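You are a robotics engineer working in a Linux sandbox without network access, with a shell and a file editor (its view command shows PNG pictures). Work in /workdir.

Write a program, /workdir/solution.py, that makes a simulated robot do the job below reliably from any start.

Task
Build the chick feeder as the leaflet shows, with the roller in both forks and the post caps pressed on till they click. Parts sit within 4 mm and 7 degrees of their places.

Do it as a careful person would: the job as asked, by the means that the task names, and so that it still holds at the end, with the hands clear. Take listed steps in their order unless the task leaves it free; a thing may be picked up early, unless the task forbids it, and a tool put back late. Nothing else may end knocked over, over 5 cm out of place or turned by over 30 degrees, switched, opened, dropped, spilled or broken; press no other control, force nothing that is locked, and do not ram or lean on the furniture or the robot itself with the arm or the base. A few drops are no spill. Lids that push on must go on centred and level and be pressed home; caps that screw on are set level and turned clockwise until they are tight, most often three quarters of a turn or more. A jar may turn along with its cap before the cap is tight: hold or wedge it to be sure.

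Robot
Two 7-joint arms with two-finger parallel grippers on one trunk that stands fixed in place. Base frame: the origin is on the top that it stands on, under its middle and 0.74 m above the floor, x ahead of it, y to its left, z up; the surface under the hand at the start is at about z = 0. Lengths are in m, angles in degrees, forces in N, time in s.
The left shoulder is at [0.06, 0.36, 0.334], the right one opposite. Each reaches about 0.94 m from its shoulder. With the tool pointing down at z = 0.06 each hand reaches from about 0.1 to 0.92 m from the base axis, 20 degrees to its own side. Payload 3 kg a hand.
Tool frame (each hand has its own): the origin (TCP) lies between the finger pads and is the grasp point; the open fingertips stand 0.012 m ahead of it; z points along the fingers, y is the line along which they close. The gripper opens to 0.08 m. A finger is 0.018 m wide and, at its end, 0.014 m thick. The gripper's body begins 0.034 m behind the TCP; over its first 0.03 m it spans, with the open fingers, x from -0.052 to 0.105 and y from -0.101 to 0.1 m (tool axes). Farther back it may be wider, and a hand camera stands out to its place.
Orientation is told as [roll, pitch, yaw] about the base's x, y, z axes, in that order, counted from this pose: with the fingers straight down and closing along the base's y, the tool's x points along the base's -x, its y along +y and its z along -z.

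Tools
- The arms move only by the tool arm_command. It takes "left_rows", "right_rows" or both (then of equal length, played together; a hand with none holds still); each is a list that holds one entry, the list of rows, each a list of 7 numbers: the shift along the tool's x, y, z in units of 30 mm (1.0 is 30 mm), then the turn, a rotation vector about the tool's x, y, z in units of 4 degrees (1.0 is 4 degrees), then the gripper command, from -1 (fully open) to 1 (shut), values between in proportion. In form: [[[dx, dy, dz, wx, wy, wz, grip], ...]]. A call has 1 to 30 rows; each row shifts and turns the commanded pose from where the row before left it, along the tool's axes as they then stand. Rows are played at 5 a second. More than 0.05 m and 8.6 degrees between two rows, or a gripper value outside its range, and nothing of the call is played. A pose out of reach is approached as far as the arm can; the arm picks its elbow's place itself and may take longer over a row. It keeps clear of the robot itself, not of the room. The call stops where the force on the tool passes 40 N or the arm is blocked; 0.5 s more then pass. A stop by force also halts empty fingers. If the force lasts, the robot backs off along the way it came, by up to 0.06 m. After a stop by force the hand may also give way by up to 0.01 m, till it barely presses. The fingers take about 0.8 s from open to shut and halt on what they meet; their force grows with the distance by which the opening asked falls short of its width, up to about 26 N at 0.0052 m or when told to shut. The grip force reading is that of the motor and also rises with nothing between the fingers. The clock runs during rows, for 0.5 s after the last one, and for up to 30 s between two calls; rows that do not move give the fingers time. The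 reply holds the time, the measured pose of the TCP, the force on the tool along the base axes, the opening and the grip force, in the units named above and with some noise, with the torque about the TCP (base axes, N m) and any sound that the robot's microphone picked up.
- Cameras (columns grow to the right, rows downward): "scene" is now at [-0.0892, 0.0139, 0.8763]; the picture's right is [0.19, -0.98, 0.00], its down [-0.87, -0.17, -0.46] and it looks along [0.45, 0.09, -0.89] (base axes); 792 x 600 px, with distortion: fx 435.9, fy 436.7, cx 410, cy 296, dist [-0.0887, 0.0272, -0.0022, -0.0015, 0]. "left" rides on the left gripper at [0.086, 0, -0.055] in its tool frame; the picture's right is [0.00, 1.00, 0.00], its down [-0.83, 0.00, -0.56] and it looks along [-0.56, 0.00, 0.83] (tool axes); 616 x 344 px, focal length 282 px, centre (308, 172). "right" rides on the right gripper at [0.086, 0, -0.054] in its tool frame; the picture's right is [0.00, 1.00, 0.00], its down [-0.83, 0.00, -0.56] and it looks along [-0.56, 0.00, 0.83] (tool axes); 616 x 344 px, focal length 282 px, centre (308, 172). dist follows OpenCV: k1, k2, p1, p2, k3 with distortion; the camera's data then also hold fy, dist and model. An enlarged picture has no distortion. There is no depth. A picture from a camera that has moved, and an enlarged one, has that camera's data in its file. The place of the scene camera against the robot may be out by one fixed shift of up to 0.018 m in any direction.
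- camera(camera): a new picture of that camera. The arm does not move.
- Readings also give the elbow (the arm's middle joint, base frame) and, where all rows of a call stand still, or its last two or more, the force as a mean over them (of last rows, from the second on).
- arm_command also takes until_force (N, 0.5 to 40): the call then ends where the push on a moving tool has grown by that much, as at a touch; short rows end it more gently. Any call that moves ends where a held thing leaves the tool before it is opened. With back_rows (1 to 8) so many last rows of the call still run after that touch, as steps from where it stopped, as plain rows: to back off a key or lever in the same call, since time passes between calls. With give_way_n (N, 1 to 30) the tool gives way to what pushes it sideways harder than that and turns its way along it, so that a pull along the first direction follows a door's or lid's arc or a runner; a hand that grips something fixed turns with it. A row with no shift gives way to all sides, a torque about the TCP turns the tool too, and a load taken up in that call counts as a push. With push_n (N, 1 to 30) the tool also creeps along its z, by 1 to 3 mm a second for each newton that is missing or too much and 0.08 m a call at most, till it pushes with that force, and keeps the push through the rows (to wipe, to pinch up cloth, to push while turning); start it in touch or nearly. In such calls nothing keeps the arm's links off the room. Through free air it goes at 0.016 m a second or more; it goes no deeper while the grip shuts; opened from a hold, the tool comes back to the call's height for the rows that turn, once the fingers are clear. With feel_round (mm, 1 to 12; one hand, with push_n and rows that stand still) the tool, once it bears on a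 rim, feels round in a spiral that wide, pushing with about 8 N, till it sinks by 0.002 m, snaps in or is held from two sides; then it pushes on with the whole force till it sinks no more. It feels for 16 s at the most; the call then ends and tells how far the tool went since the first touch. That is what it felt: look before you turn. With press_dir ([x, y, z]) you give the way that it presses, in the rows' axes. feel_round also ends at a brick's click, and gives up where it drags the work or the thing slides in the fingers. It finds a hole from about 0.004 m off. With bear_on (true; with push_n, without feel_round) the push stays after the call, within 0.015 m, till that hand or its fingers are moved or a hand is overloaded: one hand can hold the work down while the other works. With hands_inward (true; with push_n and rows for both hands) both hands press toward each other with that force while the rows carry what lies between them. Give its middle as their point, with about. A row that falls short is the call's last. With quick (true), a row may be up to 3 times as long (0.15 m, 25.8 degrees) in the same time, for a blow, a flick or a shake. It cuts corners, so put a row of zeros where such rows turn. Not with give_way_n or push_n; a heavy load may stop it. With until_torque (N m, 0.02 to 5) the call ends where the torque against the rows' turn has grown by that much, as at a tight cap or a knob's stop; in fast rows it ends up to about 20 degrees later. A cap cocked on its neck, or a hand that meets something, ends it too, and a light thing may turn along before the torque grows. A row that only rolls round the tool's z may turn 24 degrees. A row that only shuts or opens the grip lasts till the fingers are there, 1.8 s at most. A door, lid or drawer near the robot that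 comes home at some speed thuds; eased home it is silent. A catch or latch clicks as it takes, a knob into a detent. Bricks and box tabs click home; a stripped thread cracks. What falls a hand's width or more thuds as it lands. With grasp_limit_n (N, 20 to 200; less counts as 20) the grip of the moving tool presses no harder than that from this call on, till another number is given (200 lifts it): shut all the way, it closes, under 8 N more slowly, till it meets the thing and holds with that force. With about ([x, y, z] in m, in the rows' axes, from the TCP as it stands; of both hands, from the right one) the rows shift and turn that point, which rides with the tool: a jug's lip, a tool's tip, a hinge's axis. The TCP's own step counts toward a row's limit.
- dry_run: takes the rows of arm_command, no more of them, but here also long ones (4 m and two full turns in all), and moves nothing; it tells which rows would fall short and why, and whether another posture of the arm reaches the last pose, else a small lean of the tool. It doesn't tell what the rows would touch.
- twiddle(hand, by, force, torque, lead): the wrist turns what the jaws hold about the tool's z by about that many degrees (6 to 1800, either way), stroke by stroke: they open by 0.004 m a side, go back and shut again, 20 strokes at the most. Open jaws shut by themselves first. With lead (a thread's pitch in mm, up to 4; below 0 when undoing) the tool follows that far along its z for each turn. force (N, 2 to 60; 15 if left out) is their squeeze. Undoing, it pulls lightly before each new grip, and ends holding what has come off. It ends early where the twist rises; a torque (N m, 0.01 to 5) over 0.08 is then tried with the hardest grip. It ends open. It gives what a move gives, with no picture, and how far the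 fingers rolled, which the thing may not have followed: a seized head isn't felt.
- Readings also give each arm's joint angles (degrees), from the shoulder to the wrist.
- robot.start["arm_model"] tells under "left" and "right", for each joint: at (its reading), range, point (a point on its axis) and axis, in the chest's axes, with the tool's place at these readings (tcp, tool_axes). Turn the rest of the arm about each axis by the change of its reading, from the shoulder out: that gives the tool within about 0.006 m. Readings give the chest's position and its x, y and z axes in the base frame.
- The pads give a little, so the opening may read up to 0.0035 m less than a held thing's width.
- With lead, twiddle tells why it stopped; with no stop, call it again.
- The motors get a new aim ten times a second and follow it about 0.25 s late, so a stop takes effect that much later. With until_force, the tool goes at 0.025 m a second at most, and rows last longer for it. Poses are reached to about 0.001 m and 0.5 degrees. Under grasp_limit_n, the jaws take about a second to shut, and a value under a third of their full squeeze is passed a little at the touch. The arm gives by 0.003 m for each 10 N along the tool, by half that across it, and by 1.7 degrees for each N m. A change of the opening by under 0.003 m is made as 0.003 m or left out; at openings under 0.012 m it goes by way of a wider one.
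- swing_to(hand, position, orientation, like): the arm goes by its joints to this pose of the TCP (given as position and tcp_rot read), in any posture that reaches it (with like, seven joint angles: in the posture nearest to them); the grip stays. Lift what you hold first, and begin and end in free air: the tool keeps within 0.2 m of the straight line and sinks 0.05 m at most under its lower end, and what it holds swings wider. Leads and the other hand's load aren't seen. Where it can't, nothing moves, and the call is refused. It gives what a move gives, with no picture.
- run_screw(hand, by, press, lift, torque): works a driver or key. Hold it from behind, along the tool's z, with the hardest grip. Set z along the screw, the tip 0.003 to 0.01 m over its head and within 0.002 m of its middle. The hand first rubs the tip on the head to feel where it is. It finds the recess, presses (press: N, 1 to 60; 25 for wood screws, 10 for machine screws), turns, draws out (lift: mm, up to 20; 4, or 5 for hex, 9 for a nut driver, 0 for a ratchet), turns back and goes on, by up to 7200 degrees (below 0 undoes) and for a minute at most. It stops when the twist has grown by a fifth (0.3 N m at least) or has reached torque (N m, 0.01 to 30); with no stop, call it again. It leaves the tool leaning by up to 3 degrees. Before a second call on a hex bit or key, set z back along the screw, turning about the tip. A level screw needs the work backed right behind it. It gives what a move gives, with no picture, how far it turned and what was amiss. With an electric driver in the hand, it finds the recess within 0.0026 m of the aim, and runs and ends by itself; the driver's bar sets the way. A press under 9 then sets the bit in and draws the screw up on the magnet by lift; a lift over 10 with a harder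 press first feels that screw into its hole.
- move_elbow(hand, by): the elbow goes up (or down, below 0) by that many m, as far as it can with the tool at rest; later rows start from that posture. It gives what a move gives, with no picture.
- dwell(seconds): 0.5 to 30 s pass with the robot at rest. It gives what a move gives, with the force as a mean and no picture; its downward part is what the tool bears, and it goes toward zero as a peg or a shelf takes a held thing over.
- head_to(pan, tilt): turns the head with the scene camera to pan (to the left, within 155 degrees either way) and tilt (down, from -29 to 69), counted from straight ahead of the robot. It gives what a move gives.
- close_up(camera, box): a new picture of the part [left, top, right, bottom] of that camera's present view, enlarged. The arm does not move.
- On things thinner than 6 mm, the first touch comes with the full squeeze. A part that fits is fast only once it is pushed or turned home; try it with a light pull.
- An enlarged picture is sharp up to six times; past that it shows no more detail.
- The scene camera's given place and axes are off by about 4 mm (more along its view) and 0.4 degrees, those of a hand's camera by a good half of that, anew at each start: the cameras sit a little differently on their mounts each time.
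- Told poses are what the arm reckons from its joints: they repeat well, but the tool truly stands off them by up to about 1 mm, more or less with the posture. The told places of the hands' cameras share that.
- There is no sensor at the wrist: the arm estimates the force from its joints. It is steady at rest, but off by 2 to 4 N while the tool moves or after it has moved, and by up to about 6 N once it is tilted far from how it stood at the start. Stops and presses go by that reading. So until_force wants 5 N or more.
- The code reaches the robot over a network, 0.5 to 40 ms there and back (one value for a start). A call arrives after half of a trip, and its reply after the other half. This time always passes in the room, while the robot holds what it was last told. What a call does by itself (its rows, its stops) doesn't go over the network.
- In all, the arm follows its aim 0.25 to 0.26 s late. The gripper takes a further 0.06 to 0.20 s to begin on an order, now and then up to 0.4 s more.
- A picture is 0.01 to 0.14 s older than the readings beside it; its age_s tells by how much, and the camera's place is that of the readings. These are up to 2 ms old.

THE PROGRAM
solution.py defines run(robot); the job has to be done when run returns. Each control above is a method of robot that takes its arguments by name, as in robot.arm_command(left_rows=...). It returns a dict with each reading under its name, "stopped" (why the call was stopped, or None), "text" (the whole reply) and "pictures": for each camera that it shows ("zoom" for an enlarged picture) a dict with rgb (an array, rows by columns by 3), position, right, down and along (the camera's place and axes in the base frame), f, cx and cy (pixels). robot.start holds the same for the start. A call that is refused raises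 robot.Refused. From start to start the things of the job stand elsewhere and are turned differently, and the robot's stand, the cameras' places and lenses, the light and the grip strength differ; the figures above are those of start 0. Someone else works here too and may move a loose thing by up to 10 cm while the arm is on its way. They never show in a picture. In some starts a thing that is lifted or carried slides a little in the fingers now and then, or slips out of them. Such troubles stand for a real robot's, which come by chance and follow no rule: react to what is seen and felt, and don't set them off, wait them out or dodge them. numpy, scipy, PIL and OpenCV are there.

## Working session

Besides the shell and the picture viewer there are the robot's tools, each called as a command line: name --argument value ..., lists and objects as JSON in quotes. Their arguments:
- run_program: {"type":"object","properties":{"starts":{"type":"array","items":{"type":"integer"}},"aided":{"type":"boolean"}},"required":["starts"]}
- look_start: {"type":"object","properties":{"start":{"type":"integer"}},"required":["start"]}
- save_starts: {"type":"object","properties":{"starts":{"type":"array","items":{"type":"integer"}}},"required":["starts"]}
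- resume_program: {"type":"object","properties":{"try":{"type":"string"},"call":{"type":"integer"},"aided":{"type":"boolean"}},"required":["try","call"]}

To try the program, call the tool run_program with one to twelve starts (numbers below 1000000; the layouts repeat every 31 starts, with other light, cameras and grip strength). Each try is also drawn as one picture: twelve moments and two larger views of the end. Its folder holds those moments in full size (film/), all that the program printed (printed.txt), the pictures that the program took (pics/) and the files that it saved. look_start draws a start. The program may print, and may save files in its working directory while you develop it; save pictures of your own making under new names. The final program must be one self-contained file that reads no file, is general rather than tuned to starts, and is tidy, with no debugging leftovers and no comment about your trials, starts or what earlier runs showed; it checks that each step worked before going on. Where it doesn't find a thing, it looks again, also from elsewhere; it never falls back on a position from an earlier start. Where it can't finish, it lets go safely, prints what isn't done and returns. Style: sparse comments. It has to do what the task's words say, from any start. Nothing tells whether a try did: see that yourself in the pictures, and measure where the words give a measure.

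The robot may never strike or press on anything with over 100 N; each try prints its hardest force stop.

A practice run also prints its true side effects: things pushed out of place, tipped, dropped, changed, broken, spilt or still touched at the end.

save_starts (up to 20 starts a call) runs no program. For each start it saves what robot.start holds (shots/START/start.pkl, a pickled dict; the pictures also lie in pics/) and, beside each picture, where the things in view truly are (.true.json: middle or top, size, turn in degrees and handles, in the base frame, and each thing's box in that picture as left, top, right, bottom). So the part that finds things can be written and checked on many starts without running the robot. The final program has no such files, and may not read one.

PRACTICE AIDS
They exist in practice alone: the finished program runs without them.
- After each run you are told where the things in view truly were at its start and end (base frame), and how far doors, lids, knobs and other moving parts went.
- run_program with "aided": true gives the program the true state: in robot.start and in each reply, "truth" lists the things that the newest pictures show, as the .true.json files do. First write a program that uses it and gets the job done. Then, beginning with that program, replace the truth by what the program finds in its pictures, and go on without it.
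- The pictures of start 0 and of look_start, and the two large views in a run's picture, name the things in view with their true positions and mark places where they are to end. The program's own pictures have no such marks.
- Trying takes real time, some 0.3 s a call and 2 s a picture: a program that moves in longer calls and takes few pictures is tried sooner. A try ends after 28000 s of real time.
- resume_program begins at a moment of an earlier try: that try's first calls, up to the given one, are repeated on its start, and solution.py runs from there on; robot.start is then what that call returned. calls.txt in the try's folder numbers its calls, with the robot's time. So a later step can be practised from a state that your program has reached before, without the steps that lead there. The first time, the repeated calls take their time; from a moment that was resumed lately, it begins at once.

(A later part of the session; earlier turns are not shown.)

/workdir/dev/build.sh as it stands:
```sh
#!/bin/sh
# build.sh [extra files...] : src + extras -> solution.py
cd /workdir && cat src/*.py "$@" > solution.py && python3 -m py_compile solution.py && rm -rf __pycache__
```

```bash
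cd /workdir && cat src/h_job.py
```

```text
# ---------------------------------------------------------------- the job

ATTEMPTS = 8
RESTARTS = 12


class Moved(Trouble):
    """The part is no longer where it was seen."""


class Blocked(Trouble):
    """The hand cannot get there."""


class Step:
    """A part's place on the base in mm, and how far above that place it starts to go in."""

    def __init__(self, shape, x, z, entry):
        self.shape, self.place, self.entry = shape, shift(x * MM, 0, z * MM), entry * MM
        self.hover = self.entry + 0.04 + 0.4 * shape.half[0]  # a long part may have tipped in the fingers
        self.part = None


def leaflet_steps():
    return ([Step(TROUGH, 0, -7, 7)] + [Step(DIVIDER, x, -4, 37) for x in DIVIDER_AT]
            + [Step(HOOP, x, -22, 22) for x in HOOP_AT] + [Step(POST, x, -24, 24) for x in POST_AT]
            + [Step(ROLLER, 0, 98, 36)] + [Step(CAP, x, 113, 8) for x in POST_AT])


def nearest_twin(shape, T, like):
    return min((T @ twin for twin in shape.twins), key=lambda option: apart(option, like)[1])


class Job:
    def __init__(self, robot):
        self.rig, self.steps = Rig(robot), leaflet_steps()
        self.room, self.planner, self.lost = None, None, {}

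    # ---- getting about

    def swing(self, hand, q, T=None, splits=4):
        """Swings to the posture q; in halves where the way is long or bowed, or the robot finds none."""
        tools = hand.arm.place(np.linspace(hand.q, q, 9))[0]
        T, path = tools[-1] if T is None else T, tools[:, :3, 3]
        bow = np.linalg.norm(path - np.linspace(path[0], path[-1], 9), axis=1).max()
        sag = min(path[0, 2], path[-1, 2]) - path[:, 2].min()
        if not splits or (bow < 0.15 and sag < 0.035 and np.abs(q - hand.q).max() < 130):
            try:
                return self.rig.swing(hand, T, q)
            except Refusal:
                if apart(hand.T, T)[0] < 0.12 and bow < 0.01 and np.abs(q - hand.q).max() < 40:
                    return self.rig.go(hand, T)
                if not splits:
                    raise
        self.swing(hand, (hand.q + q) / 2, splits=splits - 1)
        self.swing(hand, q, T, splits - 1)

    def travel(self, hand, T, q):
        """Swings to the pose T in the posture q."""
        refused = []
        while len(refused) < 5:
            route = next(self.planner.routes(hand, q, refused), None)
            if route is None:
                break
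            try:
                for via in route:
                    self.swing(hand, via, T if via is route[-1] else None)
                return
            except Refusal:
                refused.append(np.array([hand.q, via]))
        raise Blocked(f"there is no clear way for the {hand.name} arm")

    def park(self, *hands):
        for hand in hands:
            try:
                if apart(hand.T, hand.park[0])[0] > 0.02:
                    self.travel(hand, *hand.park)
            except Blocked:
                for one in (self.rig.other(hand), hand):
                    self.travel(one, *one.park)

    def peek(self, hands, points, distance, headings, slant=34, come_back=False):
        """A picture of the points from a hand's camera, or None where no hand gets there."""
        for hand, T, q in itertools.islice(self.planner.vantages(hands, points, distance, headings, slant), 3):
            start = hand.aim, hand.q
            try:
                self.travel(hand, T, q)
            except Blocked:
                continue
            view = self.rig.look(hand.name)
            if come_back:
                self.travel(hand, *start)
            return view
        return None

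    # ---- finding things

    def survey(self):
        rig = self.rig
        for hand in rig.hands:
            rig.glide(hand, raised(hand.T, max(0.0, 0.45 - hand.T[2, 3])), step=0.04)
            rig.swing(hand, *hand.park)
        for pan, tilt in ((0, 62), (12, 58), (-12, 58)):
            rig.robot.head_to(pan=pan, tilt=tilt)
            view = rig.overview()
            self.room = Room(rig.trunk, *table_top(view))
            bases = find(BASE, view, self.room.on_table, most=2)
            if bases and bases[0].support > 0.6:
                break
        else:
            raise Trouble("the base was not found")
        rig.mounts.add(view, bases[0])
        view.T = view.told @ rig.mounts.mend["scene"]
        self.planner, self.room.base = Planner(rig, self.room), rig.mounts.base
        view.balance = rig.balance["scene"] = colour_balance(view, self.room.base)
        for fit in find(LEAFLET, view, self.room.on_table):
            self.room.fixed += [(LEAFLET, fit.T), (STAND, fit.T @ spin(y=-29))]
        self.spot(view)
        self.calibrate()
        self.search()
        view.T = view.told @ rig.mounts.mend["scene"]
        self.anchor(view)
        self.room.fixed += fixtures(view, self.room.things(), self.room.on_table)

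    def calibrate(self):
        """Both hands look at the bare base from several sides, which tells how each camera sits."""
        rig, room = self.rig, self.room
        for hand in rig.hands:
            seen = 0
            for distance, heading in ((0.26, 90), (0.2, 0), (0.2, 180), (0.3, 270)):
                points = carry(room.base, grid((-60, 60), (-40, 40), 3))
                view = self.peek([hand], points, distance, [heading + heading_of(room.base) % 180 - 90])
                if view is None:
                    continue
                doubt = spread(3, 0.5) if seen else spread((10, 10, 4), (0.5, 0.5, 1))
                fit = Fit(BASE, room.base, doubt, [view], room.beside_base(), tries=300)
                if fit.support > 0.55:
                    rig.mounts.add(view, fit)
                    rig.balance.setdefault(hand.name, colour_balance(view, fit.T))
                    seen += 1
                    self.settle(rig.mounts.base)
            if not seen:
                raise Trouble(f"the {hand.name} camera did not see the base")
            self.park(hand)

    def settle(self, base):
        """Moves all that the head has seen along with the base, to where the hands see it."""
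        room = self.room
        change = shift(*(base - room.base)[:2, 3]) @ pose(room.base[:3, 3]) @ spin(
            z=heading_of(base) - heading_of(room.base)) @ pose(-room.base[:3, 3])
        room.base, room.fixed = base, [(shape, change @ T) for shape, T in room.fixed]
        for part in room.parts:
            part.T = change @ part.T

    def missing(self, shape):
        return sum(step.shape is shape for step in self.steps) - sum(p.shape is shape for p in self.room.parts)

    def spot(self, view):
        """Takes note of the missing parts that the picture shows."""
        room = self.room
        view.blockers += [(shape, T) for shape, T in room.fixed if shape is LEAFLET]
        for shape in GRASPS:
            if self.missing(shape):
                for fit in find(shape, view, room.on_table, room.things(), self.missing(shape)):
                    room.parts.append(Part(shape, fit.T, LOOKS[shape].rest[2, 3]))
                    rack = pose((*fit.T[:2, 3], 0)) @ spin(z=heading_of(fit.T))
                    if shape in RACKS and all(apart(rack, T)[0] > 0.02 for _, T in room.fixed):
                        room.fixed.append((RACKS[shape], rack))

    def search(self):
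        """Looks for missing parts with the hands' cameras, first where the head cannot see."""
        room = self.room
        spots = grid(np.arange(40, 800, 45), np.arange(-900, 900, 45), 10)
        spots = spots[room.on_table(spots) & (Solids(room.bounds + room.fixed).distance(spots) > 0.01)]
        worth = np.where(Solids(self.rig.head.blockers + room.things()).hide(self.rig.head.eye, spots), 1.0, 0.02)
        worth *= np.where(spots[:, 0] < 0.55, 1.0, 0.1)
        for _ in range(24):
            if not any(self.missing(shape) for shape in GRASPS):
                return
            close = cdist(spots, spots) < 0.12
            best = (close @ worth + 0.1 * worth).argmax()
            view = self.peek(self.rig.hands, spots[best] + grid(0, 0, (0, 10, 20)), 0.3, np.random.default_rng(best).permutation(12) * 30)
            worth[close[best]] *= 0.5
            if view is not None:
                self.spot(view)
                pixels, depth = view.project(spots)
                hidden = Solids(view.blockers + room.things()).hide(view.eye, spots)
                worth[view.shows(pixels, 25) & (depth < 0.42) & ~hidden] *= 0.02

    def review(self):
        """Looks over the table again, forgets the parts that have gone from their places and finds them anew."""
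        room = self.room
        self.park(*self.rig.hands)
        view = self.rig.overview()
        self.anchor(view)
        for part in [p for shape in GRASPS for p in room.loose(shape)]:
            around = Solids(view.blockers + room.things(part))
            hidden = around.hide(view.eye, carry(part.T, LOOKS[part.shape].core)).mean()
            gone = hidden < 0.3 and tinge(part.shape, part.T, view, view.marks(LOOKS[part.shape].tint)) < 0.4
            if not part.views if part.rest is None else gone:
                self.forget(part)
        if all(part.rest is not None for part in self.lost):
            self.spot(view)
        for part in self.lost:
            self.retrieve(part, view)
        self.spot(view)
        self.search()
        self.lost = {part: near for part, near in self.lost.items() if self.missing(part.shape)}

    def retrieve(self, part, overview):
        """Looks from several sides round where a part was lost. One that has fallen may lie anyhow."""
        room, shape, views = self.room, part.shape, [overview]
        places = grid(np.arange(0, 900, 10), np.arange(-900, 900, 10), np.arange(10, 130, 10))
        places, near, rough = places[room.on_table(places)], self.lost[part] * (1, 1, 0) + 0.03 * UP, part.T
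        away = np.linalg.norm(places - near, axis=1)
        for heading, radius in zip(np.arange(7) * 130, np.linspace(0.2, 0.5, 7)):
            if not self.missing(shape):
                return
            views += filter(None, [self.peek(self.rig.hands, near + grid(across(35, 4), across(35, 4), 20), 0.3, [heading])])
            if part.rest is not None:
                self.spot(views[-1])
            if not self.missing(shape):
                return
            rough, score = tumbled(shape, views, places[away < away.min() + radius], room.things(), rough)
            if score > 0.3:
                near = carry(rough, shape.middle)
            fit = len(views) > 3 and find_fallen(shape, views, [part.T, *rolled_over(shape, rough)], room.things())
            if fit and fit.support > 0.45 and (fit.supports > 0.35).sum() > 2:
                room.parts.append(Part(shape, fit.T, None))
                room.parts[-1].failed, room.parts[-1].views = part.failed, views[1:]

    def anchor(self, view, held=()):
        """Corrects a picture's pose so that it shows the base where it is known to be."""
        room = self.room
        fit = Fit(BASE, self.rig.mounts.base, spread(1.0, 0.1), [view], room.beside_base() + list(held), tries=60)
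        view.T = room.base @ inverse(fit.T) @ view.T

    def forget(self, part, near=None):
        self.room.parts.remove(part)
        self.lost[part] = part.middle if near is None else near

    def sight(self, hand, part, views, doubt):
        """Adds a picture from the hand to the views and measures the loose part again."""
        shape, view, first = part.shape, self.rig.look(hand.name), not views and part.rest is not None
        views.append(view)
        if shape is ROLLER:
            views = [self.rig.close_up(carry(part.T, shape.corners))] + views
        part.settle()
        for earlier in [part.views] + [[]] * bool(part.views):
            fit = Fit(shape, part.T, part.doubt(doubt), earlier + views, self.room.things(part), tries=max(120, int(40 * doubt)))
            needed = (0.52 if first else 0.44) - 0.25 * tinge(shape, fit.T, view, view.marks(LOOKS[shape].tint))
            if fit.supports[-1] > needed and (shape is not ROLLER or fit.lengthwise > 0.25):
                part.T, part.views = fit.T, earlier
                return fit
        if not part.held:
            self.forget(part)
        raise Moved(f"the {shape.name} has been moved")

    # ---- picking up

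    def grip(self, plan):
        """Brings the open jaws round the part, looking as they go, and shuts them."""
        rig, planner, part, hand, grasp = self.rig, self.planner, plan.part, plan.hand, plan.grasp
        part.failed.append((hand, grasp))
        found = planner.approach(hand, part.T @ grasp.T, grasp.opening, *planner.surroundings(rig.other(hand)),
                                 give=2 * MM, lengthwise=part.held)
        if found is None:
            raise Trouble(f"the {part.shape.name} cannot be reached")
        _, hand.way, q = found

        def over(height):
            return raised(part.T @ grasp.T, height, hand.way)

        def room_at(T):
            return planner.hand_gap(T, grasp.opening, planner.surroundings(rig.other(hand))[0])

        rig.jaws(hand, grasp.opening)
        self.travel(hand, over(HOVER), q)
        hand.way_out, views = hand.aim, []
        self.sight(hand, part, views, 9.0 if part.held else 3.0)
        for side in (-0.06, 0.06) * (grasp.width < 0.01):  # thin parts are seen edge on from straight above
            T = hand.aim @ shift(y=side)
            if room_at(T) > 0.01 and hand.arm.follow(hand.q, T) is not None:
                rig.go(hand, T)
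                self.sight(hand, part, views, 2.0)
                rig.go(hand, over(HOVER - 0.02))
                break
        if room_at(over(MM)) < -1.5 * MM or not rig.allows(hand, map(over, (0, 0.03, 0.06)), grasp.opening, -MM):
            raise Moved(f"the {part.shape.name} lies otherwise than it seemed")
        rig.go(hand, over(0.035))
        self.sight(hand, part, views, 1.5)
        rig.trim(hand, over(0.035))
        part.views = []
        if rig.glide(hand, raised(hand.aim, -0.035, hand.way), step=0.004, until_force=7):
            raise Trouble(f"the fingers met something beside the {part.shape.name}")
        self.sight(hand, part, views, 1.0)
        rig.trim(hand, over(0))
        if apart(hand.T, over(0))[0] > 3 * MM:
            raise Trouble(f"the hand does not get to the {part.shape.name}")
        if grasp not in GRASPS[part.shape]:  # round a fallen part the fingertips go down to what it lies on
            rig.glide(hand, raised(hand.aim, -4 * MM, hand.way), step=0.001, until_force=5)
        rig.jaws(hand, 0)
        shut = next((T for width, T in grasp.outcomes if -3.5 * MM < hand.width - width < 2.5 * MM), None)
        if shut is None:
            raise Trouble(f"the {part.shape.name} was not gripped well: the jaws are {hand.width / MM:.0f} mm apart")
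        hand.part, hand.held_width, part.held = part, hand.width, True
        miss = inverse(hand.T) @ part.T @ grasp.T
        hand.hold = shift(y=-miss[1, 3]) @ miss @ inverse(shut)  # the jaws centre the part
< truncated lines 311-367 >
...oom.base, BASE.corners)]))
        room.put_base(rig.mounts.base)
        cov = spread((0.9, 0.9, 0.2), (0.05, 0.05, 0.15))
        room.put_base(Fit(BASE, room.base, cov, views[:1], room.beside_base() + [(shape, T)], tries=60).T)
        for view in views[1:]:
            self.anchor(view, [(shape, T)])
        taker = self.taker(step)
        if taker:
            cov = spread((0.6, 0.6, 0.3), (0.05, 0.05, 0.3) if taker.shape is TROUGH else (0.3, 0.3, 0.7))
            taker.part.T = Fit(taker.shape, self.seat(taker), cov, views, room.things(taker.part) + [(shape, T)], tries=30).T
        fit = self.in_fingers(hand, views)
        if fit.support < 0.55 and not watched:
            return self.measure(hand, step, watched=True)
        if fit.support < 0.35:
            raise Trouble(f"the {shape.name} cannot be made out in the fingers")
        hand.hold = inverse(hand.T) @ fit.T

    def in_fingers(self, hand, views):
        """The best fit of the held part, which may have slid or tipped."""
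        shape, fits = hand.part.shape, []
        aside = any(view.camera == self.rig.other(hand).name for view in views)
        edge_on = hand.width < 0.01 and not aside  # only a view from the side tells how a thin part has slid
        for doubt, tipped in ((0.5, 0), (2, 0), (6, 0), (12, 0), (6, 14), (6, -14), (6, 28), (6, -28)):
            if len(fits) > 2 and (edge_on or max(fit.support for fit in fits) > 0.62):
                break
            T, slip = hand.T @ spin(y=tipped) @ hand.hold, 0.3 if edge_on else doubt
            cov = spread((slip, 0.3, slip), (2 + doubt if shape is HOOP else 0.3, min(slip, 6), 0.4), hand.T)
            arm = lever(T[:3, 3] - hand.T[:3, 3])
            fits.append(Fit(shape, T, arm @ cov @ arm.T, views, self.room.things(), tries=int(30 + 40 * doubt)))
        return next(fit for fit in fits if fit.support > max(f.support for f in fits) - 0.03)

    def mouth(self, hand, step):
        """The pose in which the held part starts to go in."""
        return raised(self.seat(step, hand.T @ hand.hold), step.entry)

    def bring(self, hand, T):
        """Moves the held part to the pose T, finely."""
        target = T @ inverse(hand.hold)
        distance, angle = apart(hand.T, target)
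        if (distance < 3 * MM and angle < 2) or not self.rig.glide(hand, target, step=0.005, until_force=8):
            self.rig.trim(hand, target, hand.hold[:3, 3])

    def height(self, hand, step):
        return (hand.T @ hand.hold)[2, 3] - self.seat(step)[2, 3]

    def lower(self, hand, step, to, force=6):
        """Lowers the held part to that height above its place. Tells whether it touched on the way."""
        down = self.height(hand, step) - to
        return bool(self.rig.glide(hand, raised(hand.aim, -down), step=0.0012, until_force=force))

    def hook(self, hand, step, side):
        """From a touch on the rim: dips one corner of a square part, draws it against its mate, sets the part straight."""
        mouth = raised(self.mouth(hand, step), self.height(hand, step) - step.entry)
        outward = np.array([np.sign(mouth[:3, 0] @ (mouth - self.room.base)[:3, 3]), side, 0])
        corner = 13 * MM * outward * (1 if step.shape is POST else -1)

        def tilted(aside, depth, angle):
            lean = pose(corner + (aside * outward - depth * UP) * MM, turn(unit(np.cross(UP, corner)) * angle * DEG))
            return mouth @ lean @ shift(*-corner) @ inverse(hand.hold)

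        self.rig.glide(hand, raised(hand.aim, 4 * MM))
        self.rig.glide(hand, tilted(-2, -3, 14), step=0.01)
        self.rig.trim(hand, tilted(-2, -3, 14), hand.hold[:3, 3])
        for stage in ((-2, 3.3, 14), (2, 3.3, 14), (2.3, 3.6, 7), (2.3, 4.2, 0), (0, 4.6, 0)):
            if self.rig.glide(hand, tilted(*stage), step=0.004, until_force=8):
                return

    def enter(self, hand, step, attempt):
        """Gets the held part a little way in. Tells whether it went."""
        def blocked():
            return self.height(hand, step) > step.entry - 3.3 * MM

        self.bring(hand, raised(self.mouth(hand, step), 3 * MM))
        if self.lower(hand, step, step.entry - 6 * MM) and step.shape in (TROUGH, DIVIDER, HOOP):
            self.rig.feel(hand, push_n=10, feel_round=3 + attempt // 2)
        elif blocked() and step.shape in (POST, CAP):
            self.hook(hand, step, (-1) ** attempt)
        return not blocked()

    def insert(self, hand, step):
        rig = self.rig
        for attempt in range(ATTEMPTS):
            self.measure(hand, step)
            self.bring(hand, raised(self.mouth(hand, step), 4 * MM))
            hand.way_out = raised(hand.aim, 0.01)
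            self.measure(hand, step, watched=attempt > 0)
            rig.heard = ""
            if self.enter(hand, step, attempt):
                self.lower(hand, step, -3 * MM, force=10)
                if step.shape is CAP and self.height(hand, step) < 3.5 * MM:
                    rig.glide(hand, raised(hand.aim, -12 * MM), step=0.001, until_force=24)
                if step.shape is CAP and rig.clicked():
                    return
                self.measure(hand, step)
                if self.seated(step, hand.T @ hand.hold, 7 if step.shape is HOOP else 4):
                    return
            rig.glide(hand, raised(hand.aim, step.entry + 6 * MM - self.height(hand, step)), step=0.005)
        raise Trouble(f"the {step.shape.name} does not go in")

    def press(self, hand, step):
        """Presses a cap home with the shut fingertips."""
        rig = self.rig
        top = shift(*carry(self.seat(step), (0, 0, 18 * MM)) + UP * 12 * MM) @ spin(z=heading_of(hand.T) + 180) @ POINTING_DOWN
        rig.jaws(hand, 0)
        for force in (28, 36):
            rig.go(hand, raised(top, 0.01))
            rig.trim(hand, raised(top, 0.01))
            rig.glide(hand, raised(top, -0.014), step=0.001, until_force=force)
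            if rig.clicked():
                break
        else:
            print("A cap sits on its post, but no click was heard.")
        rig.go(hand, raised(top, 0.06))

    def let_go(self, hand):
        part, hand.part = hand.part, None
        part.T, part.held, part.rest = hand.T @ hand.hold, self.rig.other(hand).part is part, None
        if apart(hand.aim, hand.T)[0] > 2 * MM:  # a hand that still presses would spring on as it opens
            self.rig.glide(hand, hand.T)
        hand.way_out = raised(hand.aim, 0.06, hand.way)
        if hand.held_width > 12 * MM:  # jaws that part at once can flick a light part aside
            self.rig.jaws(hand, hand.held_width + 2 * MM)
        self.rig.jaws(hand, hand.held_width + 14 * MM)
        self.rig.go(hand, hand.way_out, step=0.015)
        hand.way_out = None
        return part

    def carry_to(self, hand, seats, height):
        """Takes the held part to that height over the first of the seats that it can be brought to."""
        solids, other = self.room.solids(), self.rig.other(hand).body()
        for give, seat in itertools.product((0.0, 3 * MM), seats):
            T = off_table(seat @ inverse(hand.hold), hand.width + 12 * MM)
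            found = self.planner.approach(hand, T, hand.width + 12 * MM, solids, other, height, give)
            if found:
                _, hand.way, q = found
                self.travel(hand, raised(T, height, hand.way), q)
                return seat
        raise Blocked(f"the {hand.part.shape.name} cannot be brought to its place")

    def set_down(self, hand, spots, early=8 * MM):
        """Sets the held part down at one of the spots. It may touch that much earlier than expected."""
        spot = self.carry_to(hand, spots, 0.04)
        above, down = hand.aim, raised(hand.aim, -0.04, hand.way)
        self.rig.glide(hand, raised(down, -4 * MM), step=0.002, until_force=6)
        height = hand.T[2, 3] - down[2, 3]
        if height > early:
            self.rig.go(hand, above)
            raise Blocked(f"the {hand.part.shape.name} met something on its way down")
        if apart(spot, hand.part.T)[0] > 0.02:
            hand.part.failed = []
        sure, part = hand.part.rest is not None and spot[2, 2] > 0.99 and height < 4 * MM, self.let_go(hand)
        part.T[2, 3], part.rest = spot[2, 3], spot[2, 3] if sure else None

    # ---- the steps

    def seats(self, step):
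        return [self.seat(step) @ twin for twin in step.shape.twins if twin[2, 2] > 0]

    def fetch(self, part, step, to_come=()):
        """Moves a part that is hard to get at to the open table. Tells whether there was a way."""
        spots = self.planner.free_spots(part, self.seats(step), step.hover, to_come) if part.upright else []
        plan = self.planner.plan(part, spots, 0.04, fine=False)
        if not plan and part.rest is None:
            plan, spots = self.planner.rescue(part), []
        if plan:
            self.pick(plan)
            self.set_down(plan.hand, [plan.seat] + spots)
            if part.rest is None:
                self.review()
        return bool(plan)

    def look_ahead(self):
        """Moves the roller and the caps aside in good time where they are in the way or would be shut in."""
        room = self.room
        for shape in (ROLLER, CAP):
            index = [step.shape for step in self.steps].index(shape)
            step, to_come = self.steps[index], [(s.shape, self.seat(s)) for s in self.steps[:index]]
            for part in room.loose(shape):
                if self.steps[index - 1].part or part not in room.parts:
                    continue
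                if part.rest is None and Solids([(shape, part.T)]).gap(Solids([(BASE, room.base)])) < 0.03:
                    if len(part.failed) < 8:
                        self.fetch(part, step, to_come)
                elif not part.handy and len(part.failed) < 3:
                    plan = self.planner.plan_ahead(part, self.seats(step), step.hover, to_come)
                    part.handy = bool(plan and plan.cost < 6) or self.fetch(part, step, to_come)

    def choose(self, step):
        """A plan for the step, if need be after moving a part to where it is easier to take."""
        planner, seats = self.planner, self.seats(step)
        for _ in range(4):
            loose = sorted(self.room.loose(step.shape), key=lambda part: np.linalg.norm(part.middle - seats[0][:3, 3]))
            for fallen in (True, False):  # a fallen part may be in the way
                parts = [part for part in loose if (part.rest is None) == fallen]
                plans = (planner.plan(part, seats, step.hover) or planner.relay(part, seats, step.hover) for part in parts)
                plans = list(itertools.islice(filter(None, plans), 2))
                if plans:
                    return min(plans, key=lambda plan: plan.cost)
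                if any(self.fetch(part, step) for part in parts):
                    break
            else:
                break
        for part in self.room.loose(step.shape):
            self.forget(part)
        raise Trouble(f"no {step.shape.name} was found that can be taken")

    def build(self, step):
        self.look_ahead()
        plan = self.choose(step)
        self.pick(plan)
        if plan.then:
            self.hand_over(plan.hand, plan.then)
            plan = plan.then
        hand = plan.hand
        self.carry_to(hand, [plan.seat] + self.seats(step), step.hover)
        self.insert(hand, step)
        part = self.let_go(hand)
        if step.shape is CAP and not self.rig.clicked():
            self.press(hand, step)
        seat = self.seat(step, part.T)
        fit = Fit(step.shape, seat, spread(1.5, 2.0 if step.shape is HOOP else 0.7), [self.rig.look(hand.name)],
                  self.room.things(part))
        part.T = fit.T
        if step.shape is CAP and self.rig.clicked():
            part.T = seat
        elif fit.support < 0.3 or not self.seated(step, fit.T, 4):
            raise Trouble(f"the {step.shape.name} did not stay in its place")
        part.built, step.part = True, part

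    def put_away(self, hand):
        """Puts what the hand holds back where it was, or else on the open table."""
        part = hand.part
        self.park(self.rig.other(hand))
        step = next(s for s in self.steps if s.shape is part.shape and not s.part)
        fit = self.in_fingers(hand, self.watch(hand) + [self.rig.look(hand.name)])
        if fit.support > 0.55:
            hand.hold = inverse(hand.T) @ fit.T
        try:
            self.set_down(hand, hand.homes)
        except Blocked:
            hanging = self.planner.open_spots(part, grounded(part.shape, POINTING_DOWN @ hand.hold))
            spots = self.planner.free_spots(part, self.seats(step), step.hover) + list(itertools.islice(hanging, 12))
            self.set_down(hand, spots, early=0.035)

    def free(self, hand):
        """Takes the hand out of where it is and empties it."""
        if hand.part and hand.empty():
            hand.part.rest = None
            self.forget(hand.part, carry(hand.T @ hand.hold, hand.part.shape.middle))
            hand.part = None
        if hand.way_out is not None:
            if not hand.part:
                self.rig.jaws(hand, max(hand.width + 12 * MM, OPEN * (1 - hand.grip) / 2))
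            self.rig.glide(hand, hand.way_out, step=0.006)
            hand.way_out = None
        if hand.part:
            self.put_away(hand)

    def lay_down(self, hand):
        """Lowers what the hand still holds until it rests on something, and lets go."""
        if hand.part:
            self.rig.glide(hand, raised(hand.aim, -hand.T[2, 3]), step=0.005, until_force=6)
            self.let_go(hand)

    def by_load(self):
        return sorted(self.rig.hands, key=lambda hand: hand.part is not None)

    def complete(self, step):
        for attempt in range(RESTARTS):
            try:
                if attempt:
                    for hand in self.by_load():
                        self.free(hand)
                    self.review()
                return self.build(step)
            except Trouble:
                if attempt == RESTARTS - 1:
                    raise

    def work(self):
        self.survey()
        for step in self.steps:
            self.complete(step)

    def leave(self):
        """Ends with both hands empty and clear of the work."""
        for action, hand in itertools.product((self.free, self.lay_down, self.park), self.by_load()):
            try:
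                action(hand)
            except (Trouble, self.rig.robot.Refused) as trouble:
                print(f"While clearing the hands: {trouble}.")


def run(robot):
    job = Job(robot)
    try:
        job.work()
    except Exception as trouble:  # whatever it was, the hands are emptied and cleared
        print(f"Stopped: {trouble}.")
    job.leave()
    undone = [step.shape.name for step in job.steps if not step.part]
    print(f"Not done: {', '.join(undone)}." if undone else "The feeder is built.")
```

```bash
cd /workdir && dev/build.sh && cp solution.py dev/solution_070.py && wc -l solution.py && grep -n -i -E "truth|debug|open\(|imwrite|pickle|start [0-9]|TODO" solution.py; grep -n "print(" solution.py
```

```text
2291 solution.py
2101:            print("A cap sits on its post, but no click was heard.")
2280:                print(f"While clearing the hands: {trouble}.")
2288:        print(f"Stopped: {trouble}.")
2291:    print(f"Not done: {', '.join(undone)}." if undone else "The feeder is built.")
```

run_program --starts '[240,241,242,243,244,245,246,247,248,249,250,251]'

```text
start 240: the program ran to its end; ended at 581 s after 487 calls; force stops 0; side effects: none; picture: runs/070_start240/film.png
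truly, at the start (base frame, m): feed trough middle [0.149, 0.111, 0.02], turned -11.0 degrees; wire hoop middle [0.415, -0.15, 0.052], turned -90.0 degrees; wire hoop middle [0.415, -0.194, 0.052], turned -90.0 degrees; wire hoop middle [0.415, -0.238, 0.052], turned -90.0 degrees; wire hoop middle [0.415, -0.282, 0.052], turned -90.0 degrees; wire hoop middle [0.415, -0.326, 0.052], turned -90.0 degrees; trough divider middle [0.28, -0.15, 0.033], turned -90.0 degrees; forked post middle [0.375, 0.48, 0.076], turned -90.0 degrees; trough divider middle [0.28, -0.2, 0.033], turned -90.0 degrees; forked post middle [0.375, 0.405, 0.076], turned -90.0 degrees; guard roller middle [0.34, 0.335, 0.017], turned 0.0 degrees; post cap middle [0.233, -0.091, 0.009], turned 102.0 degrees; post cap middle [0.195, -0.223, 0.009], turned -144.0 degrees; leaflet middle [0.601, 0.012, 0.133], turned -83.0 degrees; feeder base middle [0.385, 0.09, 0.019], turned -90.0 degrees
truly, at the end (base frame, m): feed trough middle [0.386, 0.091, 0.051], turned -90.0 degrees; wire hoop middle [0.384, -0.006, 0.064], turned -90.0 degrees; wire hoop middle [0.385, 0.09, 0.064], turned -90.0 degrees; wire hoop middle [0.385, 0.041, 0.064], turned -90.0 degrees; wire hoop middle [0.385, 0.138, 0.064], turned -90.0 degrees; wire hoop middle [0.385, 0.188, 0.064], turned -90.0 degrees; trough divider middle [0.386, 0.066, 0.063], turned -90.0 degrees; forked post middle [0.385, -0.053, 0.087], turned 90.0 degrees; trough divider middle [0.386, 0.114, 0.063], turned -90.0 degrees; forked post middle [0.385, 0.233, 0.087], turned -90.0 degrees; guard roller middle [0.384, 0.088, 0.136], turned -90.0 degrees; post cap middle [0.385, 0.233, 0.16], turned -180.0 degrees; post cap middle [0.385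, -0.053, 0.16], turned -90.0 degrees
The feeder is built.

start 241: the program ran to its end; ended at 592 s after 489 calls; force stops 0; side effects: none; picture: runs/070_start241/film.png
truly, at the start (base frame, m): feed trough middle [0.176, 0.132, 0.02], turned 54.0 degrees; wire hoop middle [0.415, -0.149, 0.052], turned -90.0 degrees; wire hoop middle [0.415, -0.193, 0.052], turned -90.0 degrees; wire hoop middle [0.415, -0.237, 0.052], turned -90.0 degrees; wire hoop middle [0.415, -0.281, 0.052], turned -90.0 degrees; wire hoop middle [0.415, -0.325, 0.052], turned -90.0 degrees; trough divider middle [0.28, -0.15, 0.033], turned -90.0 degrees; forked post middle [0.375, 0.48, 0.076], turned -90.0 degrees; trough divider middle [0.28, -0.2, 0.033], turned -90.0 degrees; forked post middle [0.375, 0.405, 0.076], turned -90.0 degrees; guard roller middle [0.34, 0.335, 0.017], turned 0.0 degrees; post cap middle [0.139, -0.05, 0.009], turned -106.0 degrees; post cap middle [0.307, -0.356, 0.009], turned 144.0 degrees; leaflet middle [0.67, 0.016, 0.133], turned -81.0 degrees; feeder base middle [0.385, 0.09, 0.019], turned -90.0 degrees
truly, at the end (base frame, m): feed trough middle [0.385, 0.09, 0.051], turned 90.0 degrees; wire hoop middle [0.385, -0.005, 0.064], turned -90.0 degrees; wire hoop middle [0.386, 0.044, 0.064], turned -90.0 degrees; wire hoop middle [0.385, 0.092, 0.064], turned -90.0 degrees; wire hoop middle [0.385, 0.138, 0.064], turned -90.0 degrees; wire hoop middle [0.385, 0.186, 0.064], turned -90.0 degrees; trough divider middle [0.386, 0.066, 0.063], turned -90.0 degrees; forked post middle [0.385, -0.053, 0.087], turned 90.0 degrees; trough divider middle [0.386, 0.113, 0.063], turned -90.0 degrees; forked post middle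 [0.385, 0.233, 0.087], turned -89.0 degrees; guard roller middle [0.386, 0.091, 0.136], turned -90.0 degrees; post cap middle [0.385, 0.233, 0.16], turned -89.0 degrees; post cap middle [0.385, -0.053, 0.16], turned -180.0 degrees
The feeder is built.

start 242: the program ran to its end; ended at 705 s after 572 calls; force stops 1, the hardest at 40 N; side effects: none; picture: runs/070_start242/film.png
truly, at the start (base frame, m): feed trough middle [0.151, 0.118, 0.02], turned -123.0 degrees; wire hoop middle [0.415, -0.049, 0.052], turned -90.0 degrees; wire hoop middle [0.415, -0.093, 0.052], turned -90.0 degrees; wire hoop middle [0.415, -0.137, 0.052], turned -90.0 degrees; wire hoop middle [0.415, -0.181, 0.052], turned -90.0 degrees; wire hoop middle [0.415, -0.225, 0.052], turned -90.0 degrees; trough divider middle [0.28, -0.05, 0.033], turned -90.0 degrees; forked post middle [0.375, 0.58, 0.076], turned -90.0 degrees; trough divider middle [0.28, -0.1, 0.033], turned -90.0 degrees; forked post middle [0.375, 0.505, 0.076], turned -90.0 degrees; guard roller middle [0.256, 0.52, 0.013], turned 118.0 degrees; post cap middle [0.101, -0.055, 0.009], turned 52.0 degrees; post cap middle [0.101, -0.177, 0.009], turned -37.0 degrees; leaflet middle [0.626, 0.198, 0.133], turned -96.0 degrees; feeder base middle [0.385, 0.19, 0.019], turned -90.0 degrees
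truly, at the end (base frame, m): feed trough middle [0.384, 0.189, 0.051], turned 90.0 degrees; wire hoop middle [0.384, 0.095, 0.064], turned -90.0 degrees; wire hoop middle [0.384, 0.141, 0.064], turned -89.0 degrees; wire hoop middle [0.384, 0.237, 0.064], turned -90.0 degrees; wire hoop middle [0.385, 0.189, 0.064], turned -90.0 degrees; wire hoop middle [0.384, 0.285, 0.064], turned -90.0 degrees; trough divider middle [0.385, 0.165, 0.063], turned -90.0 degrees; forked post middle [0.384, 0.046, 0.087], turned 90.0 degrees; trough divider middle [0.384, 0.213, 0.063], turned -90.0 degrees; forked post middle [0.384, 0.332, 0.087], turned -90.0 degrees; guard roller middle [0.385, 0.188, 0.136], turned 90.0 degrees; post cap middle [0.384, 0.332, 0.16], turned 90.0 degrees; post cap middle [0.384, 0.046, 0.16], turned 90.0 degrees
The feeder is built.

start 243: the program ran to its end; ended at 685 s after 602 calls; force stops 0; side effects: none; picture: runs/070_start243/film.png
truly, at the start (base frame, m): feed trough middle [0.163, 0.148, 0.02], turned 143.0 degrees; wire hoop middle [0.415, -0.15, 0.052], turned -90.0 degrees; wire hoop middle [0.415, -0.194, 0.052], turned -90.0 degrees; wire hoop middle [0.415, -0.238, 0.052], turned -90.0 degrees; wire hoop middle [0.415, -0.282, 0.052], turned -90.0 degrees; wire hoop middle [0.415, -0.326, 0.052], turned -90.0 degrees; trough divider middle [0.28, -0.15, 0.033], turned -90.0 degrees; forked post middle [0.375, 0.48, 0.076], turned -90.0 degrees; trough divider middle [0.28, -0.2, 0.033], turned -90.0 degrees; forked post middle [0.375, 0.405, 0.076], turned -90.0 degrees; guard roller middle [0.227, 0.429, 0.013], turned 78.0 degrees; post cap middle [0.423, -0.406, 0.009], turned -170.0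 degrees; post cap middle [0.226, -0.058, 0.009], turned 38.0 degrees; leaflet middle [0.633, 0.09, 0.133], turned -80.0 degrees; feeder base middle [0.385, 0.09, 0.019], turned -90.0 degrees
truly, at the end (base frame, m): feed trough middle [0.385, 0.09, 0.051], turned 90.0 degrees; wire hoop middle [0.386, -0.006, 0.064], turned -90.0 degrees; wire hoop middle [0.385, 0.042, 0.064], turned -90.0 degrees; wire hoop middle [0.385, 0.09, 0.064], turned -90.0 degrees; wire hoop middle [0.386, 0.136, 0.064], turned -90.0 degrees; wire hoop middle [0.385, 0.188, 0.064], turned -90.0 degrees; trough divider middle [0.385, 0.066, 0.063], turned -90.0 degrees; forked post middle [0.385, -0.053, 0.087], turned 90.0 degrees; trough divider middle [0.385, 0.113, 0.063], turned -90.0 degrees; forked post middle [0.385, 0.233, 0.087], turned -90.0 degrees; guard roller middle [0.386, 0.09, 0.136], turned -90.0 degrees; post cap middle [0.385, 0.233, 0.16], turned -90.0 degrees; post cap middle [0.385, -0.053, 0.16], turned 90.0 degrees
The feeder is built.

start 244: the program ran to its end; ended at 600 s after 495 calls; force stops 0; side effects: none; picture: runs/070_start244/film.png
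truly, at the start (base frame, m): feed trough middle [0.186, 0.121, 0.02], turned 130.0 degrees; wire hoop middle [0.415, -0.15, 0.052], turned -90.0 degrees; wire hoop middle [0.415, -0.194, 0.052], turned -90.0 degrees; wire hoop middle [0.415, -0.238, 0.052], turned -90.0 degrees; wire hoop middle [0.415, -0.282, 0.052], turned -90.0 degrees; wire hoop middle [0.415, -0.326, 0.052], turned -90.0 degrees; trough divider middle [0.28, -0.15, 0.033], turned -90.0 degrees; forked post middle [0.375, 0.48, 0.076], turned -90.0 degrees; trough divider middle [0.28, -0.2, 0.033], turned -90.0 degrees; forked post middle [0.375, 0.405, 0.076], turned -90.0 degrees; guard roller middle [0.34, 0.335, 0.017], turned 0.0 degrees; post cap middle [0.087, -0.135, 0.009], turned -71.0 degrees; post cap middle [0.52, -0.31, 0.009], turned -42.0 degrees; leaflet middle [0.609, 0.168, 0.133], turned -90.0 degrees; feeder base middle [0.385, 0.09, 0.019], turned -90.0 degrees
truly, at the end (base frame, m): feed trough middle [0.386, 0.091, 0.051], turned 90.0 degrees; wire hoop middle [0.385, -0.004, 0.064], turned -90.0 degrees; wire hoop middle [0.385, 0.044, 0.064], turned -90.0 degrees; wire hoop middle [0.385, 0.091, 0.064], turned -90.0 degrees; wire hoop middle [0.386, 0.14, 0.064], turned -90.0 degrees; wire hoop middle [0.386, 0.187, 0.064], turned -90.0 degrees; trough divider middle [0.385, 0.067, 0.063], turned -91.0 degrees; forked post middle [0.385, -0.052, 0.087], turned 90.0 degrees; trough divider middle [0.386, 0.115, 0.063], turned -90.0 degrees; forked post middle [0.386, 0.233, 0.087], turned -90.0 degrees; guard roller middle [0.385, 0.091, 0.136], turned -90.0 degrees; post cap middle [0.386, 0.233, 0.16], turned 1.0 degrees; post cap middle [0.385, -0.053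, 0.16], turned 0.0 degrees
The feeder is built.

start 245: the program ran to its end; ended at 556 s after 687 calls; force stops 0; side effects: none; picture: runs/070_start245/film.png
truly, at the start (base frame, m): feed trough middle [0.148, 0.171, 0.02], turned -152.0 degrees; wire hoop middle [0.415, -0.15, 0.052], turned -90.0 degrees; wire hoop middle [0.415, -0.194, 0.052], turned -90.0 degrees; wire hoop middle [0.415, -0.238, 0.052], turned -90.0 degrees; wire hoop middle [0.415, -0.282, 0.052], turned -90.0 degrees; wire hoop middle [0.415, -0.326, 0.052], turned -90.0 degrees; trough divider middle [0.28, -0.15, 0.033], turned -90.0 degrees; forked post middle [0.375, 0.48, 0.076], turned -90.0 degrees; trough divider middle [0.28, -0.2, 0.033], turned -90.0 degrees; forked post middle [0.375, 0.405, 0.076], turned -90.0 degrees; guard roller middle [0.34, 0.335, 0.017], turned 0.0 degrees; post cap middle [0.275, -0.273, 0.009], turned 1.0 degrees; post cap middle [0.165, -0.258, 0.009], turned 98.0 degrees; leaflet middle [0.638, 0.005, 0.133], turned -98.0 degrees; feeder base middle [0.385, 0.09, 0.019], turned -90.0 degrees
truly, at the end (base frame, m): feed trough middle [0.385, 0.09, 0.051], turned -90.0 degrees; wire hoop middle [0.385, 0.041, 0.064], turned -90.0 degrees; wire hoop middle [0.385, -0.006, 0.064], turned -90.0 degrees; wire hoop middle [0.385, 0.09, 0.064], turned -90.0 degrees; wire hoop middle [0.385, 0.14, 0.064], turned -90.0 degrees; wire hoop middle [0.385, 0.186, 0.064], turned -90.0 degrees; trough divider middle [0.385, 0.066, 0.063], turned -90.0 degrees; forked post middle [0.385, -0.053, 0.087], turned 90.0 degrees; trough divider middle [0.386, 0.115, 0.063], turned -90.0 degrees; forked post middle [0.385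, 0.233, 0.087], turned -90.0 degrees; guard roller middle [0.385, 0.091, 0.136], turned -90.0 degrees; post cap middle [0.385, -0.053, 0.16], turned 0.0 degrees; post cap middle [0.385, 0.233, 0.16], turned 90.0 degrees
The feeder is built.

start 246: the program ran to its end; ended at 634 s after 545 calls; force stops 0; side effects: none; picture: runs/070_start246/film.png
truly, at the start (base frame, m): feed trough middle [0.17, 0.158, 0.02], turned -147.0 degrees; wire hoop middle [0.415, -0.149, 0.052], turned -90.0 degrees; wire hoop middle [0.415, -0.193, 0.052], turned -90.0 degrees; wire hoop middle [0.415, -0.237, 0.052], turned -90.0 degrees; wire hoop middle [0.415, -0.281, 0.052], turned -90.0 degrees; wire hoop middle [0.415, -0.325, 0.052], turned -90.0 degrees; trough divider middle [0.28, -0.15, 0.033], turned -90.0 degrees; forked post middle [0.375, 0.48, 0.076], turned -90.0 degrees; trough divider middle [0.28, -0.2, 0.033], turned -90.0 degrees; forked post middle [0.375, 0.405, 0.076], turned -90.0 degrees; guard roller middle [0.287, 0.465, 0.013], turned -95.0 degrees; post cap middle [0.264, -0.277, 0.009], turned -87.0 degrees; post cap middle [0.276, -0.433, 0.009], turned 47.0 degrees; leaflet middle [0.659, 0.016, 0.133], turned -87.0 degrees; feeder base middle [0.385, 0.09, 0.019], turned -90.0 degrees
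truly, at the end (base frame, m): feed trough middle [0.384, 0.09, 0.051], turned -90.0 degrees; wire hoop middle [0.385, -0.006, 0.064], turned -90.0 degrees; wire hoop middle [0.386, 0.042, 0.064], turned -90.0 degrees; wire hoop middle [0.385, 0.088, 0.064], turned -90.0 degrees; wire hoop middle [0.386, 0.138, 0.064], turned -90.0 degrees; wire hoop middle [0.385, 0.187, 0.064], turned -90.0 degrees; trough divider middle [0.385, 0.066, 0.063], turned -90.0 degrees; forked post middle [0.385, -0.053, 0.087], turned 90.0 degrees; trough divider middle [0.384, 0.114, 0.063], turned -90.0 degrees; forked post middle [0.385, 0.233, 0.087], turned -90.0 degrees; guard roller middle [0.385, 0.089, 0.136], turned 90.0 degrees; post cap middle [0.385, -0.053, 0.16], turned -90.0 degrees; post cap middle [0.385, 0.233, 0.16], turned 1.0 degrees
The feeder is built.

start 247: the program ran to its end; ended at 661 s after 672 calls; force stops 0; side effects: none; picture: runs/070_start247/film.png
truly, at the start (base frame, m): feed trough middle [0.158, -0.103, 0.02], turned 74.0 degrees; wire hoop middle [0.415, -0.349, 0.052], turned -90.0 degrees; wire hoop middle [0.415, -0.393, 0.052], turned -90.0 degrees; wire hoop middle [0.415, -0.437, 0.052], turned -90.0 degrees; wire hoop middle [0.415, -0.481, 0.052], turned -90.0 degrees; wire hoop middle [0.415, -0.525, 0.052], turned -90.0 degrees; trough divider middle [0.28, -0.35, 0.033], turned -90.0 degrees; forked post middle [0.375, 0.28, 0.076], turned -90.0 degrees; trough divider middle [0.28, -0.4, 0.033], turned -90.0 degrees; forked post middle [0.375, 0.205, 0.076], turned -90.0 degrees; guard roller middle [0.297, 0.27, 0.013], turned -94.0 degrees; post cap middle [0.229, -0.263, 0.009], turned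 12.0 degrees; leaflet middle [0.588, -0.188, 0.133], turned -90.0 degrees; feeder base middle [0.385, -0.11, 0.019], turned -90.0 degrees
truly, at the end (base frame, m): feed trough middle [0.385, -0.11, 0.051], turned 90.0 degrees; wire hoop middle [0.385, -0.206, 0.064], turned -90.0 degrees; wire hoop middle [0.386, -0.014, 0.064], turned -90.0 degrees; wire hoop middle [0.385, -0.158, 0.064], turned -90.0 degrees; wire hoop middle [0.386, -0.11, 0.064], turned -90.0 degrees; wire hoop middle [0.385, -0.062, 0.064], turned -90.0 degrees; trough divider middle [0.385, -0.134, 0.063], turned -90.0 degrees; forked post middle [0.386, 0.034, 0.087], turned -90.0 degrees; trough divider middle [0.385, -0.086, 0.063], turned -90.0 degrees; forked post middle [0.385, -0.253, 0.087], turned -90.0 degrees; guard roller middle [0.386, -0.108, 0.136], turned -90.0 degrees; post cap middle [0.386, 0.035, 0.16], turned 0.0 degrees; post cap middle [0.385, -0.253, 0.16], turned -1.0 degrees
The feeder is built.

start 248: the program ran to its end; ended at 594 s after 491 calls; force stops 0; side effects: none; picture: runs/070_start248/film.png
truly, at the start (base frame, m): feed trough middle [0.216, 0.078, 0.02], turned 73.0 degrees; wire hoop middle [0.415, -0.149, 0.052], turned -90.0 degrees; wire hoop middle [0.415, -0.193, 0.052], turned -90.0 degrees; wire hoop middle [0.415, -0.237, 0.052], turned -90.0 degrees; wire hoop middle [0.415, -0.281, 0.052], turned -90.0 degrees; wire hoop middle [0.415, -0.325, 0.052], turned -90.0 degrees; trough divider middle [0.28, -0.15, 0.033], turned -90.0 degrees; forked post middle [0.375, 0.48, 0.076], turned -90.0 degrees; trough divider middle [0.28, -0.2, 0.033], turned -90.0 degrees; forked post middle [0.375, 0.405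, 0.076], turned -90.0 degrees; guard roller middle [0.34, 0.335, 0.017], turned 0.0 degrees; post cap middle [0.511, -0.026, 0.009], turned -123.0 degrees; post cap middle [0.275, -0.345, 0.009], turned -86.0 degrees; leaflet middle [0.667, 0.109, 0.133], turned -85.0 degrees; feeder base middle [0.385, 0.09, 0.019], turned -90.0 degrees
truly, at the end (base frame, m): feed trough middle [0.385, 0.09, 0.051], turned 90.0 degrees; wire hoop middle [0.385, -0.006, 0.064], turned -90.0 degrees; wire hoop middle [0.385, 0.042, 0.064], turned -90.0 degrees; wire hoop middle [0.385, 0.09, 0.064], turned -90.0 degrees; wire hoop middle [0.385, 0.138, 0.064], turned -90.0 degrees; wire hoop middle [0.385, 0.186, 0.064], turned -90.0 degrees; trough divider middle [0.385, 0.066, 0.063], turned -90.0 degrees; forked post middle [0.385, -0.053, 0.087], turned 90.0 degrees; trough divider middle [0.385, 0.114, 0.063], turned -90.0 degrees; forked post middle [0.385, 0.234, 0.087], turned -90.0 degrees; guard roller middle [0.385, 0.093, 0.136], turned -90.0 degrees; post cap middle [0.385, 0.235, 0.16], turned -89.0 degrees; post cap middle [0.385, -0.053, 0.16], turned -90.0 degrees
The feeder is built.

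start 249: the program ran to its end; ended at 601 s after 503 calls; force stops 0; side effects: none; picture: runs/070_start249/film.png
truly, at the start (base frame, m): feed trough middle [0.185, 0.154, 0.02], turned -118.0 degrees; wire hoop middle [0.415, -0.15, 0.052], turned -90.0 degrees; wire hoop middle [0.415, -0.194, 0.052], turned -90.0 degrees; wire hoop middle [0.415, -0.238, 0.052], turned -90.0 degrees; wire hoop middle [0.415, -0.282, 0.052], turned -90.0 degrees; wire hoop middle [0.415, -0.326, 0.052], turned -90.0 degrees; trough divider middle [0.28, -0.15, 0.033], turned -90.0 degrees; forked post middle [0.375, 0.48, 0.076], turned -90.0 degrees; trough divider middle [0.28, -0.2, 0.033], turned -90.0 degrees; forked post middle [0.375, 0.405, 0.076], turned -90.0 degrees; guard roller middle [0.34, 0.335, 0.017], turned 0.0 degrees; post cap middle [0.521, -0.1, 0.009], turned 137.0 degrees; post cap middle [0.182, -0.265, 0.009], turned -135.0 degrees; leaflet middle [0.671, 0.098, 0.133], turned -90.0 degrees; feeder base middle [0.385, 0.09, 0.019], turned -90.0 degrees
truly, at the end (base frame, m): feed trough middle [0.386, 0.09, 0.051], turned -90.0 degrees; wire hoop middle [0.385, -0.005, 0.064], turned -90.0 degrees; wire hoop middle [0.385, 0.042, 0.064], turned -90.0 degrees; wire hoop middle [0.386, 0.09, 0.064], turned -90.0 degrees; wire hoop middle [0.385, 0.136, 0.064], turned -90.0 degrees; wire hoop middle [0.385, 0.184, 0.064], turned -90.0 degrees; trough divider middle [0.387, 0.065, 0.063], turned -90.0 degrees; forked post middle [0.386, -0.053, 0.087], turned 90.0 degrees; trough divider middle [0.387, 0.114, 0.063], turned -90.0 degrees; forked post middle [0.385, 0.233, 0.087], turned -90.0 degrees; guard roller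 middle [0.385, 0.092, 0.136], turned -90.0 degrees; post cap middle [0.386, -0.053, 0.16], turned -179.0 degrees; post cap middle [0.385, 0.233, 0.16], turned -180.0 degrees
The feeder is built.

start 250: the program ran to its end; ended at 585 s after 476 calls; force stops 0; side effects: none; picture: runs/070_start250/film.png
truly, at the start (base frame, m): feed trough middle [0.205, 0.041, 0.02], turned -70.0 degrees; wire hoop middle [0.415, -0.249, 0.052], turned -90.0 degrees; wire hoop middle [0.415, -0.293, 0.052], turned -90.0 degrees; wire hoop middle [0.415, -0.337, 0.052], turned -90.0 degrees; wire hoop middle [0.415, -0.381, 0.052], turned -90.0 degrees; wire hoop middle [0.415, -0.425, 0.052], turned -90.0 degrees; trough divider middle [0.28, -0.25, 0.033], turned -90.0 degrees; forked post middle [0.375, 0.38, 0.076], turned -90.0 degrees; trough divider middle [0.28, -0.3, 0.033], turned -90.0 degrees; forked post middle [0.375, 0.305, 0.076], turned -90.0 degrees; guard roller middle [0.285, 0.372, 0.013], turned 90.0 degrees; post cap middle [0.524, -0.202, 0.009], turned -119.0 degrees; post cap middle [0.224, -0.161, 0.009], turned -144.0 degrees; leaflet middle [0.639, 0.067, 0.133], turned -96.0 degrees; feeder base middle [0.385, -0.01, 0.019], turned -90.0 degrees
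truly, at the end (base frame, m): feed trough middle [0.385, -0.009, 0.051], turned -90.0 degrees; wire hoop middle [0.386, -0.106, 0.064], turned -90.0 degrees; wire hoop middle [0.385, -0.059, 0.064], turned -90.0 degrees; wire hoop middle [0.385, -0.01, 0.064], turned -90.0 degrees; wire hoop middle [0.386, 0.086, 0.064], turned -90.0 degrees; wire hoop middle [0.385, 0.038, 0.064], turned -90.0 degrees; trough divider middle [0.386, -0.034, 0.063], turned -90.0 degrees; forked post middle [0.385, 0.133, 0.087], turned -90.0 degrees; trough divider middle [0.386, 0.014, 0.063], turned -90.0 degrees; forked post middle [0.385, -0.153, 0.087], turned -90.0 degrees; guard roller middle [0.385, -0.008, 0.136], turned 90.0 degrees; post cap middle [0.385, 0.133, 0.16], turned -90.0 degrees; post cap middle [0.385, -0.152, 0.16], turned -90.0 degrees
The feeder is built.

start 251: the program ran to its end; ended at 559 s after 483 calls; force stops 0; side effects: none; picture: runs/070_start251/film.png
truly, at the start (base frame, m): feed trough middle [0.117, -0.047, 0.02], turned -100.0 degrees; wire hoop middle [0.365, -0.299, 0.052], turned -90.0 degrees; wire hoop middle [0.365, -0.343, 0.052], turned -90.0 degrees; wire hoop middle [0.365, -0.387, 0.052], turned -90.0 degrees; wire hoop middle [0.365, -0.431, 0.052], turned -90.0 degrees; wire hoop middle [0.365, -0.475, 0.052], turned -90.0 degrees; trough divider middle [0.23, -0.3, 0.033], turned -90.0 degrees; forked post middle [0.325, 0.33, 0.076], turned -90.0 degrees; trough divider middle [0.23, -0.35, 0.033], turned -90.0 degrees; forked post middle [0.325, 0.255, 0.076], turned -90.0 degrees; guard roller middle [0.2, 0.185, 0.017], turned -174.0 degrees; post cap middle [0.032, -0.153, 0.009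], turned 172.0 degrees; post cap middle [0.474, -0.249, 0.009], turned 128.0 degrees; leaflet middle [0.615, -0.127, 0.133], turned -90.0 degrees; feeder base middle [0.335, -0.06, 0.019], turned -90.0 degrees
truly, at the end (base frame, m): feed trough middle [0.335, -0.061, 0.051], turned -90.0 degrees; wire hoop middle [0.335, -0.156, 0.064], turned -89.0 degrees; wire hoop middle [0.335, -0.11, 0.064], turned -90.0 degrees; wire hoop middle [0.335, 0.036, 0.064], turned -90.0 degrees; wire hoop middle [0.335, -0.062, 0.064], turned 90.0 degrees; wire hoop middle [0.335, -0.011, 0.064], turned -90.0 degrees; trough divider middle [0.334, -0.085, 0.063], turned -90.0 degrees; forked post middle [0.335, 0.083, 0.087], turned -90.0 degrees; trough divider middle [0.335, -0.037, 0.063], turned -90.0 degrees; forked post middle [0.335, -0.203, 0.087], turned -90.0 degrees; guard roller middle [0.335, -0.06, 0.136], turned 90.0 degrees; post cap middle [0.335, 0.083, 0.16], turned 0.0 degrees; post cap middle [0.335, -0.203, 0.16], turned 89.0 degrees
The feeder is built.
```

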